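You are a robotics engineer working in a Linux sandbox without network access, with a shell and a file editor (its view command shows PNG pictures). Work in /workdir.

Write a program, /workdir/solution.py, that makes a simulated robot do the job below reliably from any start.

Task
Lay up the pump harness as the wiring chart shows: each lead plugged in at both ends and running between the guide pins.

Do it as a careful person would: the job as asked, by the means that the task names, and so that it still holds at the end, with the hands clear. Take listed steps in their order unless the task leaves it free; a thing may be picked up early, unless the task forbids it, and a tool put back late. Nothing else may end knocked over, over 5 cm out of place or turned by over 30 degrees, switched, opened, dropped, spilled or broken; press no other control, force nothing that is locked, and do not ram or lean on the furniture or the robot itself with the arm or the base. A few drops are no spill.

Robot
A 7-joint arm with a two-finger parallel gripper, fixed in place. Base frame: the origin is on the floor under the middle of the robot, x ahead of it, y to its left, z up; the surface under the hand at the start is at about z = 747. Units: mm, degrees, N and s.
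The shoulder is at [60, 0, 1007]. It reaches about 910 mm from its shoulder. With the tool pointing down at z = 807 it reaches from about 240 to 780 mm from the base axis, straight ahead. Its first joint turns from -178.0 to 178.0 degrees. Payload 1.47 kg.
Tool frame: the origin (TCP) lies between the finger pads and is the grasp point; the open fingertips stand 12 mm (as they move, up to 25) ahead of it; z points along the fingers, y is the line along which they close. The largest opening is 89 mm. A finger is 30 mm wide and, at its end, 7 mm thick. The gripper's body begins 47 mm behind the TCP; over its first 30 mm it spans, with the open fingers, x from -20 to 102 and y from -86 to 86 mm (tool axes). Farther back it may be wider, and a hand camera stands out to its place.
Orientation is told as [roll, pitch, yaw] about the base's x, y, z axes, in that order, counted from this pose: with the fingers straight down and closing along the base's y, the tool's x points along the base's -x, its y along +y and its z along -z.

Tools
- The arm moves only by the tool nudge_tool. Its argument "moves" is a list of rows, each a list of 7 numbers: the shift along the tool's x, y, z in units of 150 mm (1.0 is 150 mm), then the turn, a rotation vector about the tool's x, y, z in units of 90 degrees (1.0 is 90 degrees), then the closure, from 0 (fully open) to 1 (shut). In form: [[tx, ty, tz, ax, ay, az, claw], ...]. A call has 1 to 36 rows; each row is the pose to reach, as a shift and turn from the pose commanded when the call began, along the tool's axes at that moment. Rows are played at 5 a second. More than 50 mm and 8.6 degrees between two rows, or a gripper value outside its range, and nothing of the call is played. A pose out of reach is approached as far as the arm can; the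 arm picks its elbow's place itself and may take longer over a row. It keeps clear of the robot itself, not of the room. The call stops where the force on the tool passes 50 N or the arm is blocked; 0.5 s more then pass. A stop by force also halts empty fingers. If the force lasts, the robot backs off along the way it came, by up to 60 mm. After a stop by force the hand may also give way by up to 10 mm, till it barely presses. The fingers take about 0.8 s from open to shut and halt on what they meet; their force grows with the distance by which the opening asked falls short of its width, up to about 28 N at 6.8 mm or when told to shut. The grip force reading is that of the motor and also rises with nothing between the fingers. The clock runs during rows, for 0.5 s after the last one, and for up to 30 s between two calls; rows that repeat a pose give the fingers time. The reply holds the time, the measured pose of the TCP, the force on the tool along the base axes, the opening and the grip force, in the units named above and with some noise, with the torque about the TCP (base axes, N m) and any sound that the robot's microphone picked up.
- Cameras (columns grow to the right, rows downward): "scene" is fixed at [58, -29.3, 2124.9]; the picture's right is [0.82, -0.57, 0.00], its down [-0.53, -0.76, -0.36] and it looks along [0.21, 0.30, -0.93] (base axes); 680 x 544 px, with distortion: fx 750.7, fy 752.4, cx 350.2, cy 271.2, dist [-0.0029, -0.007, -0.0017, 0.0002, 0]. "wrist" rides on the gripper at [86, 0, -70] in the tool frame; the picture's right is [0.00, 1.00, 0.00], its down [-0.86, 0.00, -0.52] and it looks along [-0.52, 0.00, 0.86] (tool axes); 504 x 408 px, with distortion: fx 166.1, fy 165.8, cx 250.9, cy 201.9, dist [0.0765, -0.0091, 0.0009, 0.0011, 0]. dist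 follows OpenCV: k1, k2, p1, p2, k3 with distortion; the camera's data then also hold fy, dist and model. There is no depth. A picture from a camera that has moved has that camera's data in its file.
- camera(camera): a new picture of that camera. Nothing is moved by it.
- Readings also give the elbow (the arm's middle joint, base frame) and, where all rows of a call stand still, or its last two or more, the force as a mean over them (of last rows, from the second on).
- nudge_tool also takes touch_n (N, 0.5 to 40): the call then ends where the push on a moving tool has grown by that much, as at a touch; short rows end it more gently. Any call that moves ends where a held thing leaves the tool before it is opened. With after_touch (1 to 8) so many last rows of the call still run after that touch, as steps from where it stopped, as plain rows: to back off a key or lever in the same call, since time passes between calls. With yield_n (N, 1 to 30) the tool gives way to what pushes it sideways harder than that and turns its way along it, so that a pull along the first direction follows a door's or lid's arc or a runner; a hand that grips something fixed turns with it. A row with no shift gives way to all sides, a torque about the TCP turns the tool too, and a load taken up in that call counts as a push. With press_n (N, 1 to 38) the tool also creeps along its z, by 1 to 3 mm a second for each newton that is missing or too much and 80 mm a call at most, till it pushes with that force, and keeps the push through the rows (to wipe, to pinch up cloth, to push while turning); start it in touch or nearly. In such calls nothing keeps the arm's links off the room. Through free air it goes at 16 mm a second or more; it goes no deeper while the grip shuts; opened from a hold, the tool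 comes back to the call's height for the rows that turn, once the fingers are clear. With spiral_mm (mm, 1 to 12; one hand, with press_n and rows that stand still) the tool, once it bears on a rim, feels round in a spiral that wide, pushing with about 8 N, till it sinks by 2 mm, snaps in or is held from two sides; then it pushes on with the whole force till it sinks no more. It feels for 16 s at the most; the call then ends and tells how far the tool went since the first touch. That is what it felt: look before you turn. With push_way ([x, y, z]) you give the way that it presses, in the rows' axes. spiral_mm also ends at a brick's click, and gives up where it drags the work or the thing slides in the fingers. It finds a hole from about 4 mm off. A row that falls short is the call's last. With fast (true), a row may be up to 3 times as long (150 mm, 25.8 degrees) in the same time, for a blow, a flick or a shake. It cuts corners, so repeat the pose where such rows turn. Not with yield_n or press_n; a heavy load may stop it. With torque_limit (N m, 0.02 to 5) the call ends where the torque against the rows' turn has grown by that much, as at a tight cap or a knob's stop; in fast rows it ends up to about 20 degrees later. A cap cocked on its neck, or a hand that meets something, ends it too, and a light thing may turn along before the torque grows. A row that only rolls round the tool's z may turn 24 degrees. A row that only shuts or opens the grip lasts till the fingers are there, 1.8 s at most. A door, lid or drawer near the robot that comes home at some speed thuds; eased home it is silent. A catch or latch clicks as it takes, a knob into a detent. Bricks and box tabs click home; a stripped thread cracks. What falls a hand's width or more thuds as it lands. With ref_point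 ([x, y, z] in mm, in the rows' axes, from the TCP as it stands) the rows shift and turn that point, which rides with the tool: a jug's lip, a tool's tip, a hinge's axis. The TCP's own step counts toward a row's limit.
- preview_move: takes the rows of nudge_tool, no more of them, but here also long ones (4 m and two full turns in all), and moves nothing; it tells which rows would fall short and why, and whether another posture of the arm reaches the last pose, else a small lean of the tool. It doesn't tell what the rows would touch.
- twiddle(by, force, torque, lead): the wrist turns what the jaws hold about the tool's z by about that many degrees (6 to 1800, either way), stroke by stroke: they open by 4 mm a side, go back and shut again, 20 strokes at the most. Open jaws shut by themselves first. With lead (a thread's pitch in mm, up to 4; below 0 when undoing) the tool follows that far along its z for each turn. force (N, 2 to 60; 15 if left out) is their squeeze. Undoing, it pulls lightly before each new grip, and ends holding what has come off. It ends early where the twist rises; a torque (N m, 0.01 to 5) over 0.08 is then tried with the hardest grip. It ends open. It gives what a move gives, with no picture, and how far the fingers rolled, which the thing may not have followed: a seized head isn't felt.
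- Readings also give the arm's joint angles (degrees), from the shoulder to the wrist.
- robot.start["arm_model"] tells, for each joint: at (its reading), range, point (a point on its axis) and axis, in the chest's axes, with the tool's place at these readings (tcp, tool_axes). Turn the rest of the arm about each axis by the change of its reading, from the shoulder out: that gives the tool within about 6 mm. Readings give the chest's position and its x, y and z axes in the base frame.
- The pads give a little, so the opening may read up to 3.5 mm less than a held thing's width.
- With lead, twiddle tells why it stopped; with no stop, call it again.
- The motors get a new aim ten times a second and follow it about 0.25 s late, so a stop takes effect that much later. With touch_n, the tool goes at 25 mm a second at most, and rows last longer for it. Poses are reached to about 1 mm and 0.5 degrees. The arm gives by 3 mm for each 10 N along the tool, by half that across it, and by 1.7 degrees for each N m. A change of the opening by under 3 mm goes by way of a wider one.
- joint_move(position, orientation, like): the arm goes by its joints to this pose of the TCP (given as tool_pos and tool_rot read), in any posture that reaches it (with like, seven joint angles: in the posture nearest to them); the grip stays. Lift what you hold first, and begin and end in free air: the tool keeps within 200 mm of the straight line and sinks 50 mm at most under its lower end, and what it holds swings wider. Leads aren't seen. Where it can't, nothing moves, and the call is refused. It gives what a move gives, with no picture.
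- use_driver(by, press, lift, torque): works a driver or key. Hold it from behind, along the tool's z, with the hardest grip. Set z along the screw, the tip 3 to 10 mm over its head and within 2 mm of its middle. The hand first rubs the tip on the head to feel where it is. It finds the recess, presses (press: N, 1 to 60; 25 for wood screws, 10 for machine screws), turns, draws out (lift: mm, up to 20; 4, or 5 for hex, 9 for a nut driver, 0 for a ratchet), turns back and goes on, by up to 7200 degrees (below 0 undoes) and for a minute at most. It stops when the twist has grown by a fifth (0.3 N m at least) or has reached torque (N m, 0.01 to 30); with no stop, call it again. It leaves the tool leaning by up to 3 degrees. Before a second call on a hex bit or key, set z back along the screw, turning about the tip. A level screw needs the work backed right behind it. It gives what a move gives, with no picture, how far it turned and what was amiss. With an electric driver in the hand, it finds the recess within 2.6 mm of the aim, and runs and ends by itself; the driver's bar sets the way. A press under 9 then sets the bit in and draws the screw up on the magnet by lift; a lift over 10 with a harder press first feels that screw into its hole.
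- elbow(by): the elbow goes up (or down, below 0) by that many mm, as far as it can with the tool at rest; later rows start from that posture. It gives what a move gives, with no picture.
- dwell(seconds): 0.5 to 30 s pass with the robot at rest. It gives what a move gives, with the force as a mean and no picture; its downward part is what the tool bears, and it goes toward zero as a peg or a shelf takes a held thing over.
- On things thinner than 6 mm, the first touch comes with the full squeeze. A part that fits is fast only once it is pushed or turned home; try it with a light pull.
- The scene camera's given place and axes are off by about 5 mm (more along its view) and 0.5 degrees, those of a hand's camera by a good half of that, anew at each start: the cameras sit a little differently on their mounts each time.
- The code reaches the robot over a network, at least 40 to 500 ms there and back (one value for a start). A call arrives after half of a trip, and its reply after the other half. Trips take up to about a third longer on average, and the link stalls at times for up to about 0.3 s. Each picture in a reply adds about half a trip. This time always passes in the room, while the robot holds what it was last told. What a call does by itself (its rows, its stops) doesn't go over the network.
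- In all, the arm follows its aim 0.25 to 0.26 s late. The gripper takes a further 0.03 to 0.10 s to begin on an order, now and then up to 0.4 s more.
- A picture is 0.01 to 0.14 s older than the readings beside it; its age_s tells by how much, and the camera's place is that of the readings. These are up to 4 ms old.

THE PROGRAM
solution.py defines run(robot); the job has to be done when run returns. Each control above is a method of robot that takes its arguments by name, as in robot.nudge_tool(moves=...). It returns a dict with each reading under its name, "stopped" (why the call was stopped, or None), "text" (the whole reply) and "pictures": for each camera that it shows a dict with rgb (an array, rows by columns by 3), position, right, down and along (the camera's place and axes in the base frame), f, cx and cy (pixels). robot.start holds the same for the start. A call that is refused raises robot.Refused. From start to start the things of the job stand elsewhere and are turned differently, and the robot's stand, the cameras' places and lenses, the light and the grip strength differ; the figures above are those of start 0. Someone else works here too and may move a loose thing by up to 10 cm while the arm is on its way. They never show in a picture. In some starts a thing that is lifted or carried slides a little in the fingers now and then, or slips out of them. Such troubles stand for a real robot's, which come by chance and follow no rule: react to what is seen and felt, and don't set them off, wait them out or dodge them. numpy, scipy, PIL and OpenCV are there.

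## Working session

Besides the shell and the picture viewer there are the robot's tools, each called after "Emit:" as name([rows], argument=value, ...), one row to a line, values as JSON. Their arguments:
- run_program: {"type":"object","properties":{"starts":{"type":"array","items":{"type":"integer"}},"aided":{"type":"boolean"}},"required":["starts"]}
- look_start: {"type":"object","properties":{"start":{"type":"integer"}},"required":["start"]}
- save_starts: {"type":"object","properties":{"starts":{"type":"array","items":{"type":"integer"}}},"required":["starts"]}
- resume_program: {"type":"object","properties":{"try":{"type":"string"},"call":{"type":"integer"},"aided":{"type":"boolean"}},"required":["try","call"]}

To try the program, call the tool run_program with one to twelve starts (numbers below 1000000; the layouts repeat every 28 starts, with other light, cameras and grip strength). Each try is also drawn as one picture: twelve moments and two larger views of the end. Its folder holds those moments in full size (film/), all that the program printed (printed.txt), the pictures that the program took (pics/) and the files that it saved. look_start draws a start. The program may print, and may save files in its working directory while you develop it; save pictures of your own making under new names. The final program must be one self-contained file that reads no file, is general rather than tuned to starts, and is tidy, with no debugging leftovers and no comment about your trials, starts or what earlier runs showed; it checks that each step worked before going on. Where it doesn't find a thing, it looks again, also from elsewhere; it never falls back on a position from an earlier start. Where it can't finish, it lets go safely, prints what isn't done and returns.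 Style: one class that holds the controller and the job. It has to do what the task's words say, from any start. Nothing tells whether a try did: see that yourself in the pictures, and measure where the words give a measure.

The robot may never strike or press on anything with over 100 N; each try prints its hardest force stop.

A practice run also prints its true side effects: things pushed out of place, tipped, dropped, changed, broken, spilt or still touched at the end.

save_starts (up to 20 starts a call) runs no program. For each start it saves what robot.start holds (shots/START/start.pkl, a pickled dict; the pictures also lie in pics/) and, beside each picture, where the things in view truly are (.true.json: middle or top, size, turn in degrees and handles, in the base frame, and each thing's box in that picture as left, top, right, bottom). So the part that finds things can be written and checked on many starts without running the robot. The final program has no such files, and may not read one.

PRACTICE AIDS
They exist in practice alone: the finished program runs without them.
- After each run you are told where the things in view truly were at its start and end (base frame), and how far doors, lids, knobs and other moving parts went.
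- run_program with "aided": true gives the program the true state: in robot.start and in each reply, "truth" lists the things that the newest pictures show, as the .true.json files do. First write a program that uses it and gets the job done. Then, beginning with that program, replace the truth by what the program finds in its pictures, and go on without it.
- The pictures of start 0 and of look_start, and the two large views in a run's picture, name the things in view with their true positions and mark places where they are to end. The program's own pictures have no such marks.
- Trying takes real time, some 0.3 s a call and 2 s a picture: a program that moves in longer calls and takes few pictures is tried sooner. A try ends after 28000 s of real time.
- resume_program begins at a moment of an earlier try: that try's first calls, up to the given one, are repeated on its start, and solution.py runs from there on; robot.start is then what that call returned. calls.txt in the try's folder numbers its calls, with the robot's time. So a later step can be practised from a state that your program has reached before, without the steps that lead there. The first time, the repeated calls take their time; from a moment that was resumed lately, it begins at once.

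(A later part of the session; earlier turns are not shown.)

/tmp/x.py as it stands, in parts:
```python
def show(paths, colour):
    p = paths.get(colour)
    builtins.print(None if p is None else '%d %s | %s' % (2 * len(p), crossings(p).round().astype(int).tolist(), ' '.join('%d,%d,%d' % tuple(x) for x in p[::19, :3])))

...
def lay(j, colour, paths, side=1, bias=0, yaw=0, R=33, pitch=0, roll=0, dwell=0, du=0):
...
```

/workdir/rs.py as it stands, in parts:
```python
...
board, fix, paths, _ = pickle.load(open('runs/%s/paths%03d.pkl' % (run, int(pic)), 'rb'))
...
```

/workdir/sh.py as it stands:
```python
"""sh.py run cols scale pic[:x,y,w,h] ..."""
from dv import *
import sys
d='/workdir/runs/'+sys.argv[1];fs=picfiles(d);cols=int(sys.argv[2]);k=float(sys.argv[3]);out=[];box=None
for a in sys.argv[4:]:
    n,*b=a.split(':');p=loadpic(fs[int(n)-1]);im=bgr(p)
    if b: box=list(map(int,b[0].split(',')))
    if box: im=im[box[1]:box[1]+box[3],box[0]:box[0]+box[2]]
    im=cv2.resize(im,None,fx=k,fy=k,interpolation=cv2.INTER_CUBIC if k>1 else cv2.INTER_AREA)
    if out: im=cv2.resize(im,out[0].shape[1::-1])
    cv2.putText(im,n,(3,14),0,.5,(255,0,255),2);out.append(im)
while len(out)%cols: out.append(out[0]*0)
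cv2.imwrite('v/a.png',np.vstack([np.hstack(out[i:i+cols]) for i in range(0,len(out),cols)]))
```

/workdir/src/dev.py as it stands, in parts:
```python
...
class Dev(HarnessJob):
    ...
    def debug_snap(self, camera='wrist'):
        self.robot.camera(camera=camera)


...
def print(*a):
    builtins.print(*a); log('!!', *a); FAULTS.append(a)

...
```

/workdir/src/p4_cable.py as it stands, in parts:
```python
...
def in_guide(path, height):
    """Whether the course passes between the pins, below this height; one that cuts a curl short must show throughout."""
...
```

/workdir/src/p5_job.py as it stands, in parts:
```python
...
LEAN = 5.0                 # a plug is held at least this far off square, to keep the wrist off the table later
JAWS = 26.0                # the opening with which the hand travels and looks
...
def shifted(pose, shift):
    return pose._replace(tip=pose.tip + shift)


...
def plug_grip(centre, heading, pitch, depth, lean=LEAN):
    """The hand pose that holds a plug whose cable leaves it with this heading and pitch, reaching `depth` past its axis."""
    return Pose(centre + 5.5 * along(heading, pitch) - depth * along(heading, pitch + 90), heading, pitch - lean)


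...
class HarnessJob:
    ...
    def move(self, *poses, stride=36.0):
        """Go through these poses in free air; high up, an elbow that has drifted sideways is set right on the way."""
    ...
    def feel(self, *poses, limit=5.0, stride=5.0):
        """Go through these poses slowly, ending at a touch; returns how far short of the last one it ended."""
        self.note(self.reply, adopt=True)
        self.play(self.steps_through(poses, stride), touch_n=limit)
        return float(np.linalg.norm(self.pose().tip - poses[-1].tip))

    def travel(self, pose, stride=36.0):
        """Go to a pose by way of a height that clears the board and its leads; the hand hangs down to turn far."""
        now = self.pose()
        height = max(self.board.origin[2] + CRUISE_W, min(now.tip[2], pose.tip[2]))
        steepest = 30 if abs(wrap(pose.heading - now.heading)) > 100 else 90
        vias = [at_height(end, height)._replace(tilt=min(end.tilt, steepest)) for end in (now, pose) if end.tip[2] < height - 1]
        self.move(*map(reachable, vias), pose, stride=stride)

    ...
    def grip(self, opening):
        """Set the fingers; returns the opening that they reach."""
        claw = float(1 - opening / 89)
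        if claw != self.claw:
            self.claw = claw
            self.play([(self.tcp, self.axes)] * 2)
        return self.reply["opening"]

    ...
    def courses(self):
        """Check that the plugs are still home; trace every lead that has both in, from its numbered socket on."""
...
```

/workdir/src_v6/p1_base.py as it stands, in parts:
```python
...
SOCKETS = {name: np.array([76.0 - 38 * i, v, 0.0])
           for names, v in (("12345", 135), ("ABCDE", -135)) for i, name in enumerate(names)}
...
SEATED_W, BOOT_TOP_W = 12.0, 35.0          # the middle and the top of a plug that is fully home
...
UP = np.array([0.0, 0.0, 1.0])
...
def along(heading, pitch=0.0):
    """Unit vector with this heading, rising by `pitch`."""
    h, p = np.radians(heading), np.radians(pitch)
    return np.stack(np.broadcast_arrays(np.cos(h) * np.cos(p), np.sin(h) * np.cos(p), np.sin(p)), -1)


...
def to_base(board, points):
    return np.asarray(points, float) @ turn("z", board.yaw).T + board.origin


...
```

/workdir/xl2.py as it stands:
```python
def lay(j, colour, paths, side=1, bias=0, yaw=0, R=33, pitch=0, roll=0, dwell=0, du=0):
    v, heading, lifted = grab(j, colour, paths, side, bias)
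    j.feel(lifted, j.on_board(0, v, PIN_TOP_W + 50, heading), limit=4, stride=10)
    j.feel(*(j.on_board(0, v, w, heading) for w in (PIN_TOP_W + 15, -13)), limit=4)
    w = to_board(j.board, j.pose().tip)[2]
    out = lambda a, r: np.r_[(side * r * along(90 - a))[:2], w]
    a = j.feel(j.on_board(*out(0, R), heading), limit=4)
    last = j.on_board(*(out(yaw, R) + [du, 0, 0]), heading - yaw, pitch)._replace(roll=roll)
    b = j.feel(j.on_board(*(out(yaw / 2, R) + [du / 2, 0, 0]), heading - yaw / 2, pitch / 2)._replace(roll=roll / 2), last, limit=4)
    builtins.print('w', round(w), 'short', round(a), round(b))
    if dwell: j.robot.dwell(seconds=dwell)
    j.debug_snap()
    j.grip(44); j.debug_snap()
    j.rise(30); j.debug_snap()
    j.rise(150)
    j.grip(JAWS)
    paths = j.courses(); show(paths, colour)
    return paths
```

View /workdir/v/a.png

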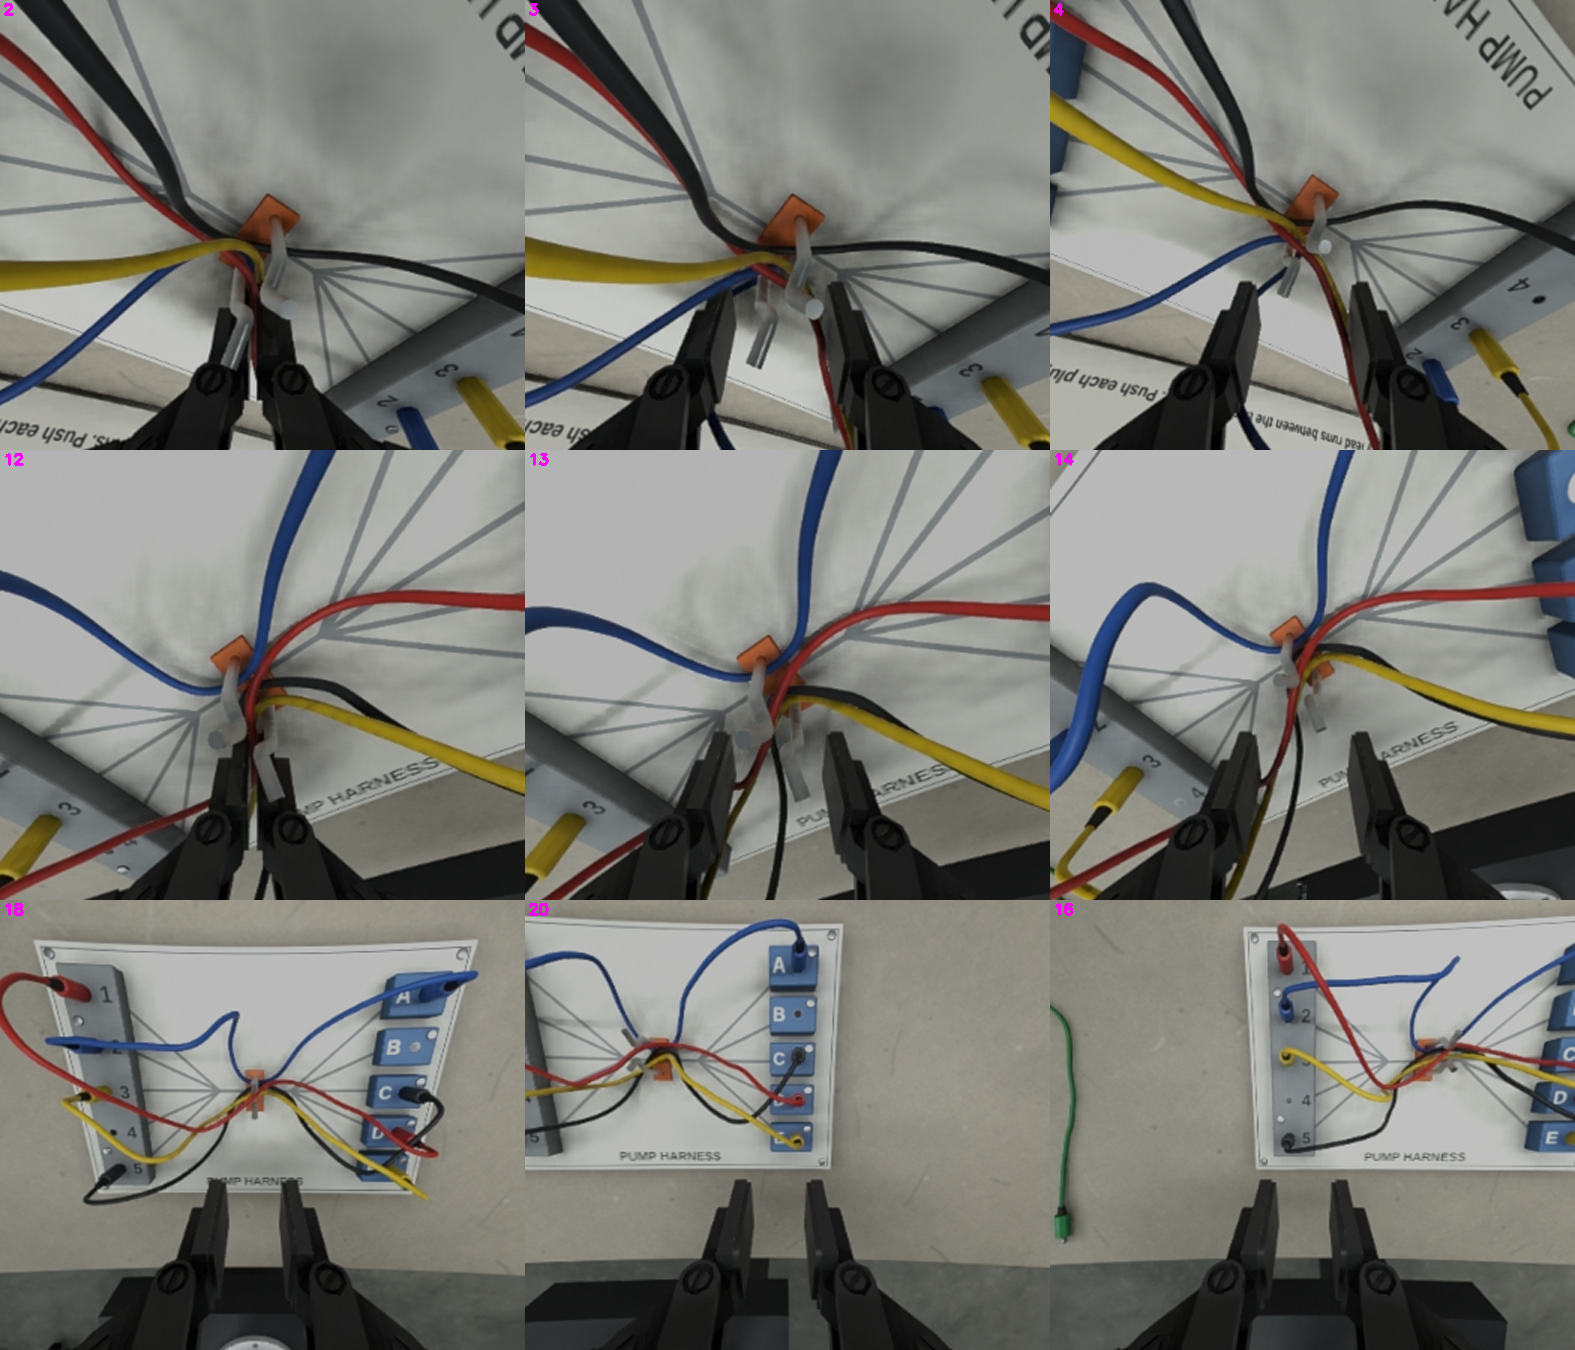

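```bash
cd /workdir; cat > xa.py <<'EOF'
def experiment(j, paths):
    for kw in (dict(bias=38, R=22), dict(bias=25, yaw=-45, R=34), dict(bias=-35, side=-1, R=22)):
        paths = lay(j, 'red', paths, **kw)
        if in_guide(paths.get('red'), 15): break
EOF
cat xl.py xl2.py xa.py > /tmp/x.py; python3 rs.py 031_start126 152 5C2A3E1D /tmp/x.py
```

```text
(no output)
```

Emit:
resume_program(try="031_start126", call=599)

```text
start 126: the program ran to its end; ended at 1335 s after 112 calls; force stops 0; side effects: none; picture: runs/035_start126/film.png
truly, at the start (base frame, mm): red harness lead middle [509.0, 312.0, 743.0]; red harness plug middle [392.0, 318.0, 746.0], turned -75.0 degrees; red harness plug middle [367.0, 297.0, 746.0], turned -88.0 degrees; blue harness lead middle [413.0, -283.0, 743.0]; blue harness plug middle [284.0, -249.0, 746.0], turned -95.0 degrees; blue harness plug middle [280.0, -293.0, 746.0], turned -95.0 degrees; yellow harness lead middle [491.0, -381.0, 743.0]; yellow harness plug middle [359.0, -367.0, 746.0], turned -86.0 degrees; yellow harness plug middle [361.0, -411.0, 746.0], turned -86.0 degrees; green harness lead middle [428.0, 393.0, 743.0]; green harness plug middle [301.0, 436.0, 746.0], turned -104.0 degrees; green harness plug middle [295.0, 394.0, 746.0], turned -96.0 degrees; black harness lead middle [441.0, 218.0, 743.0]; black harness plug middle [315.0, 210.0, 746.0], turned -91.0 degrees; black harness plug middle [315.0, 166.0, 746.0], turned -91.0 degrees; wiring chart middle [755.0, 51.0, 873.0], turned -82.0 degrees
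truly, at the end (base frame, mm): red harness lead middle [465.0, -4.0, 809.0]; red harness plug middle [437.0, -135.0, 785.0], turned 172.0 degrees; red harness plug middle [551.0, 135.0, 785.0], turned 95.0 degrees; blue harness lead middle [521.0, 7.0, 809.0]; blue harness plug middle [513.0, 135.0, 785.0], turned -173.0 degrees; blue harness plug middle [551.0, -135.0, 785.0], turned 40.0 degrees; yellow harness lead middle [457.0, -3.0, 818.0]; yellow harness plug middle [475.0, 135.0, 785.0], turned -173.0 degrees; yellow harness plug middle [399.0, -135.0, 785.0], turned -50.0 degrees; green harness lead middle [428.0, 393.0, 743.0]; green harness plug middle [301.0, 436.0, 746.0], turned -104.0 degrees; green harness plug middle [295.0, 394.0, 746.0], turned -96.0 degrees; black harness lead middle [435.0, -4.0, 799.0]; black harness plug middle [399.0, 135.0, 785.0], turned 141.0 degrees; black harness plug middle [475.0, -135.0, 786.0], turned -4.0 degrees; wiring chart middle [755.0, 51.0, 873.0], turned -82.0 degrees
grab 254 274.33817461537024 180 [ 96. -44. 105.   1.] 27 25 2.7
w -9 short 0 0
458 [[2, 22]] | 75,135,36 59,134,66 27,125,84 -2,105,90 -17,71,88 2,42,83 22,33,56 13,12,27 -7,-16,21 -25,-48,26 -27,-82,39 -35,-114,52 -37,-134,36
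grab 240 261.33817461537024 180 [22. 29. 45.  1.] 75 25 2.7
w -9 short 0 0
456 [[26, 93]] | 75,135,36 62,134,68 33,129,93 5,113,112 -11,83,126 0,50,133 23,28,116 26,0,93 4,-22,73 -18,-47,57 -27,-81,53 -36,-116,58
grab 220 200.33817461537024 0 [ 19.  32. 122.   1.] -40 -25 3.2
w -6 short 0 0
460 [[5, 20]] | 75,135,36 60,126,65 33,101,68 13,73,53 0,44,33 2,9,22 8,-24,8 -11,-51,7 -48,-54,12 -81,-66,22 -67,-89,39 -46,-116,54 -37,-134,38
```

```bash
cd /workdir; cat > xa.py <<'EOF'
def turn_plug(j, name, a, b, strokes):
    side = np.sign(SOCKETS[name][1])
    centre = to_base(j.board, SOCKETS[name] + UP * (SEATED_W + 3))
    at = lambda swing: plug_grip(centre, j.board.yaw - side * (90 - swing), 90, 7.0, LEAN)
    out = lambda swing: shifted(at(swing), 3 * UP - 40 * along(at(swing).heading))
    j.travel(out(a)); j.grip(20)
    builtins.print('in', j.feel(at(a)))
    for n in range(strokes):
        op = j.grip(0)
        j.feel(at(b), limit=8)
        builtins.print('stroke', op, j.reply['opening'], j.reply['stopped'], j.reply['ft_torque'], j.reply['contact_force'], j.heard)
        j.debug_snap()
        j.grip(18)
        if n < strokes - 1: j.feel(at(a))
    j.move(out(b), stride=15); j.grip(JAWS)

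def experiment(j, paths):
    turn_plug(j, 'D', 45, 0, 4)
    paths = j.courses(); show(paths, 'red')
    lay(j, 'red', paths, R=22)
EOF
cat xl.py xl2.py xa.py > /tmp/x.py; python3 rs.py 031_start126 152 5C2A3E1D /tmp/x.py; python3 sh.py 032_start137 3 1.1 180 181 188 202 205 211 236 238 240
```

```text
(no output)
```

View /workdir/v/a.png

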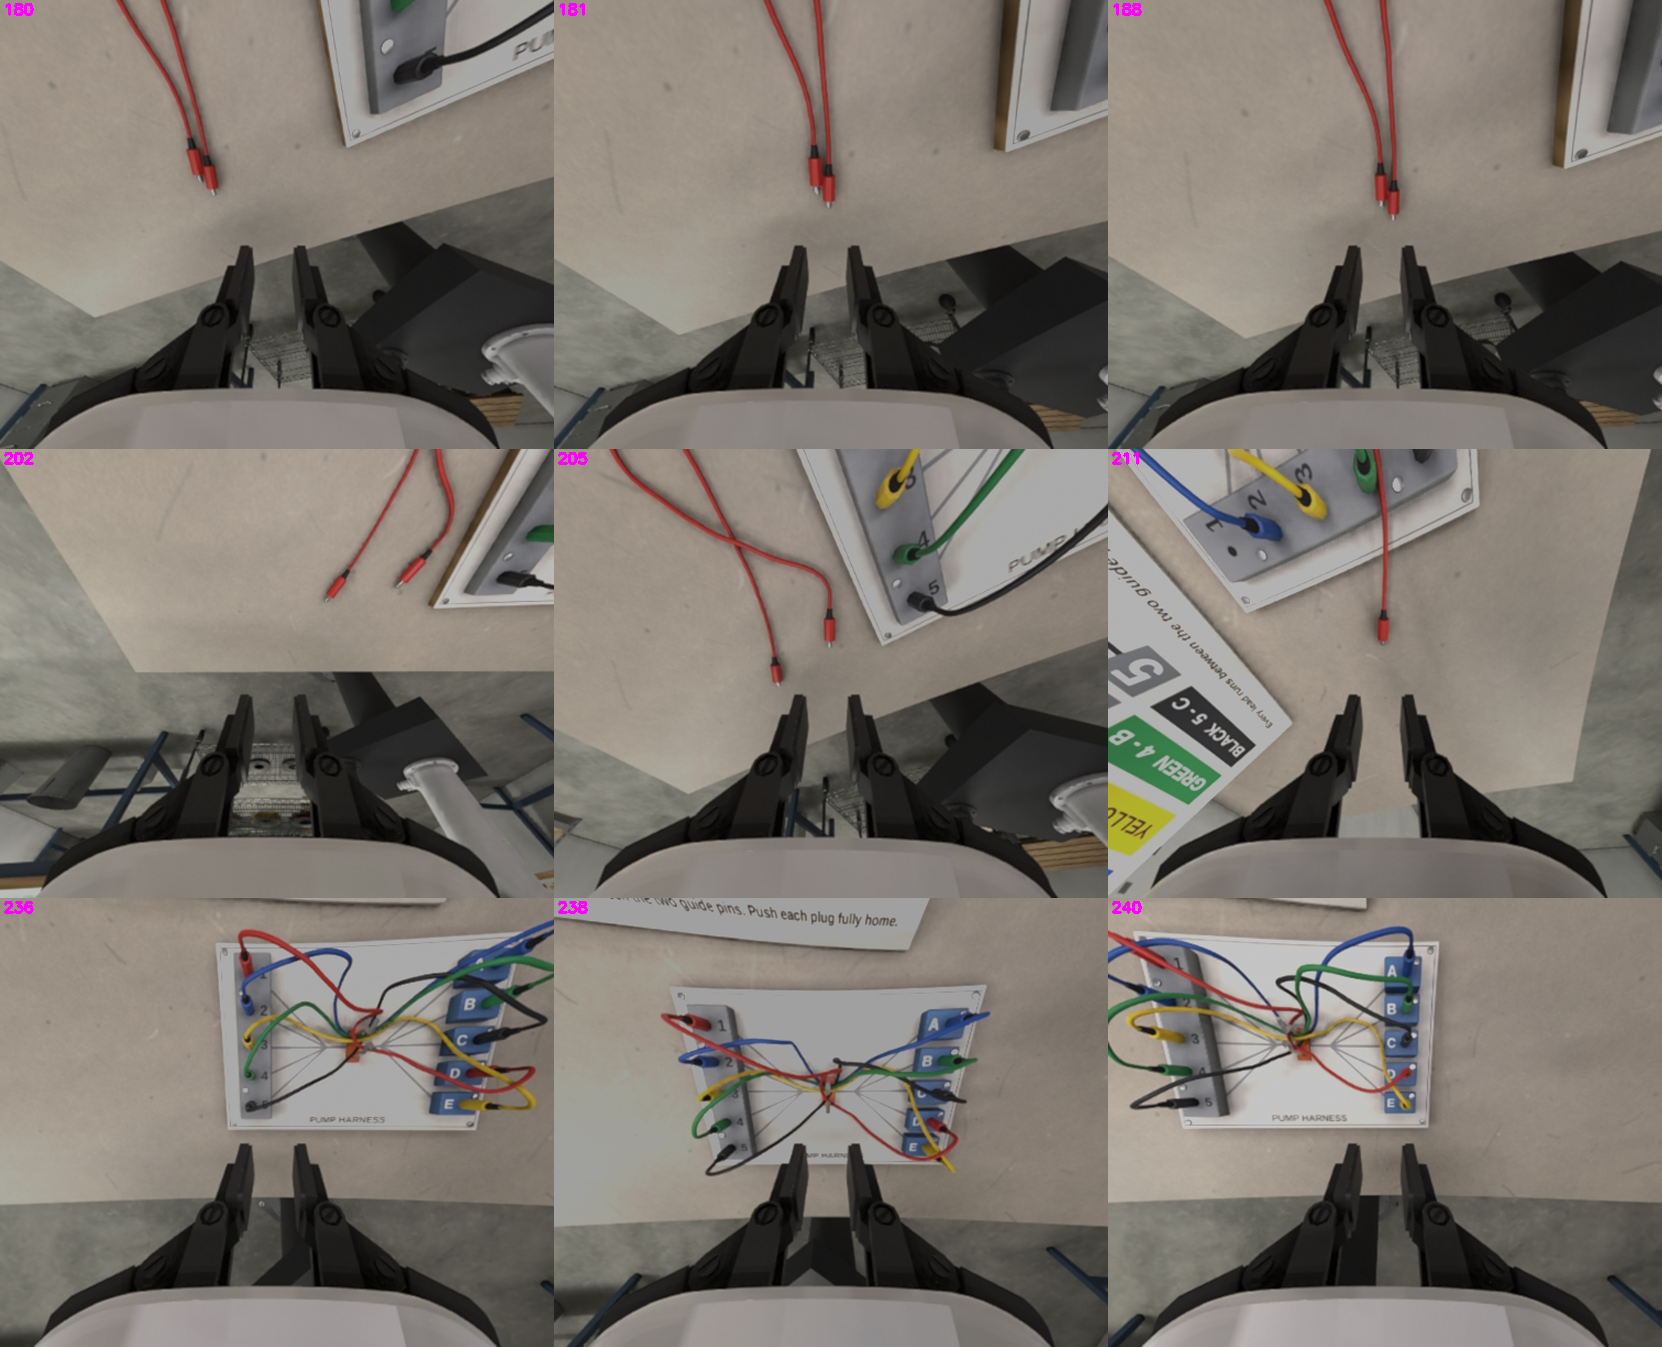

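Emit:
resume_program(try="031_start126", call=599)

```text
start 126: the program ran to its end; ended at 1271 s after 83 calls; force stops 0; side effects: none; picture: runs/036_start126/film.png
truly, at the start (base frame, mm): red harness lead middle [509.0, 312.0, 743.0]; red harness plug middle [392.0, 318.0, 746.0], turned -75.0 degrees; red harness plug middle [367.0, 297.0, 746.0], turned -88.0 degrees; blue harness lead middle [413.0, -283.0, 743.0]; blue harness plug middle [284.0, -249.0, 746.0], turned -95.0 degrees; blue harness plug middle [280.0, -293.0, 746.0], turned -95.0 degrees; yellow harness lead middle [491.0, -381.0, 743.0]; yellow harness plug middle [359.0, -367.0, 746.0], turned -86.0 degrees; yellow harness plug middle [361.0, -411.0, 746.0], turned -86.0 degrees; green harness lead middle [428.0, 393.0, 743.0]; green harness plug middle [301.0, 436.0, 746.0], turned -104.0 degrees; green harness plug middle [295.0, 394.0, 746.0], turned -96.0 degrees; black harness lead middle [441.0, 218.0, 743.0]; black harness plug middle [315.0, 210.0, 746.0], turned -91.0 degrees; black harness plug middle [315.0, 166.0, 746.0], turned -91.0 degrees; wiring chart middle [755.0, 51.0, 873.0], turned -82.0 degrees
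truly, at the end (base frame, mm): red harness lead middle [481.0, 4.0, 821.0]; red harness plug middle [437.0, -135.0, 788.0], turned -54.0 degrees; red harness plug middle [551.0, 135.0, 785.0], turned 95.0 degrees; blue harness lead middle [523.0, 5.0, 809.0]; blue harness plug middle [513.0, 135.0, 785.0], turned -173.0 degrees; blue harness plug middle [551.0, -135.0, 785.0], turned 40.0 degrees; yellow harness lead middle [461.0, 3.0, 818.0]; yellow harness plug middle [475.0, 135.0, 785.0], turned -173.0 degrees; yellow harness plug middle [398.0, -134.0, 786.0], turned -53.0 degrees; green harness lead middle [428.0, 393.0, 743.0]; green harness plug middle [301.0, 436.0, 746.0], turned -104.0 degrees; green harness plug middle [295.0, 394.0, 746.0], turned -96.0 degrees; black harness lead middle [441.0, 1.0, 812.0]; black harness plug middle [399.0, 135.0, 785.0], turned 141.0 degrees; black harness plug middle [475.0, -135.0, 786.0], turned -4.0 degrees
in 26.922339763855295
stroke 0.0 0.0 stopped in row 8: the force on the tool changed by as much as was asked; the commanded pose now lies on the row's line, as far along as the tool got [0.01, -0.03, -0.05] [-0.7, -1.0, -0.3] set()
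stroke 12.4 12.4 None [0.04, -0.05, 0.03] [1.5, 1.2, -0.2] set()
stroke 12.5 12.5 stopped in row 8: the force on the tool changed by as much as was asked; the commanded pose now lies on the row's line, as far along as the tool got [0.04, 0.03, -0.02] [-0.8, -0.5, 0.5] set()
stroke 12.6 12.0 None [0.15, -0.04, -0.02] [1.6, 4.7, 0.0] set()
460 [[80, 119]] | 75,135,36 72,127,71 69,102,98 68,67,111 72,31,118 81,-5,118 78,-34,99 50,-46,79 13,-47,75 -19,-62,71 -43,-90,68 -50,-125,68 -37,-134,39
grab 218 237.33817461537024 180 [ 82. -28. 106.   1.] 70 25 2.7
w -10 short 0 0
464 [[9, 2]] | 75,135,36 74,131,72 71,104,96 58,72,85 40,50,60 24,28,34 13,5,7 -10,-17,0 -40,-33,16 -60,-59,35 -63,-92,51 -56,-125,64 -38,-134,42
```

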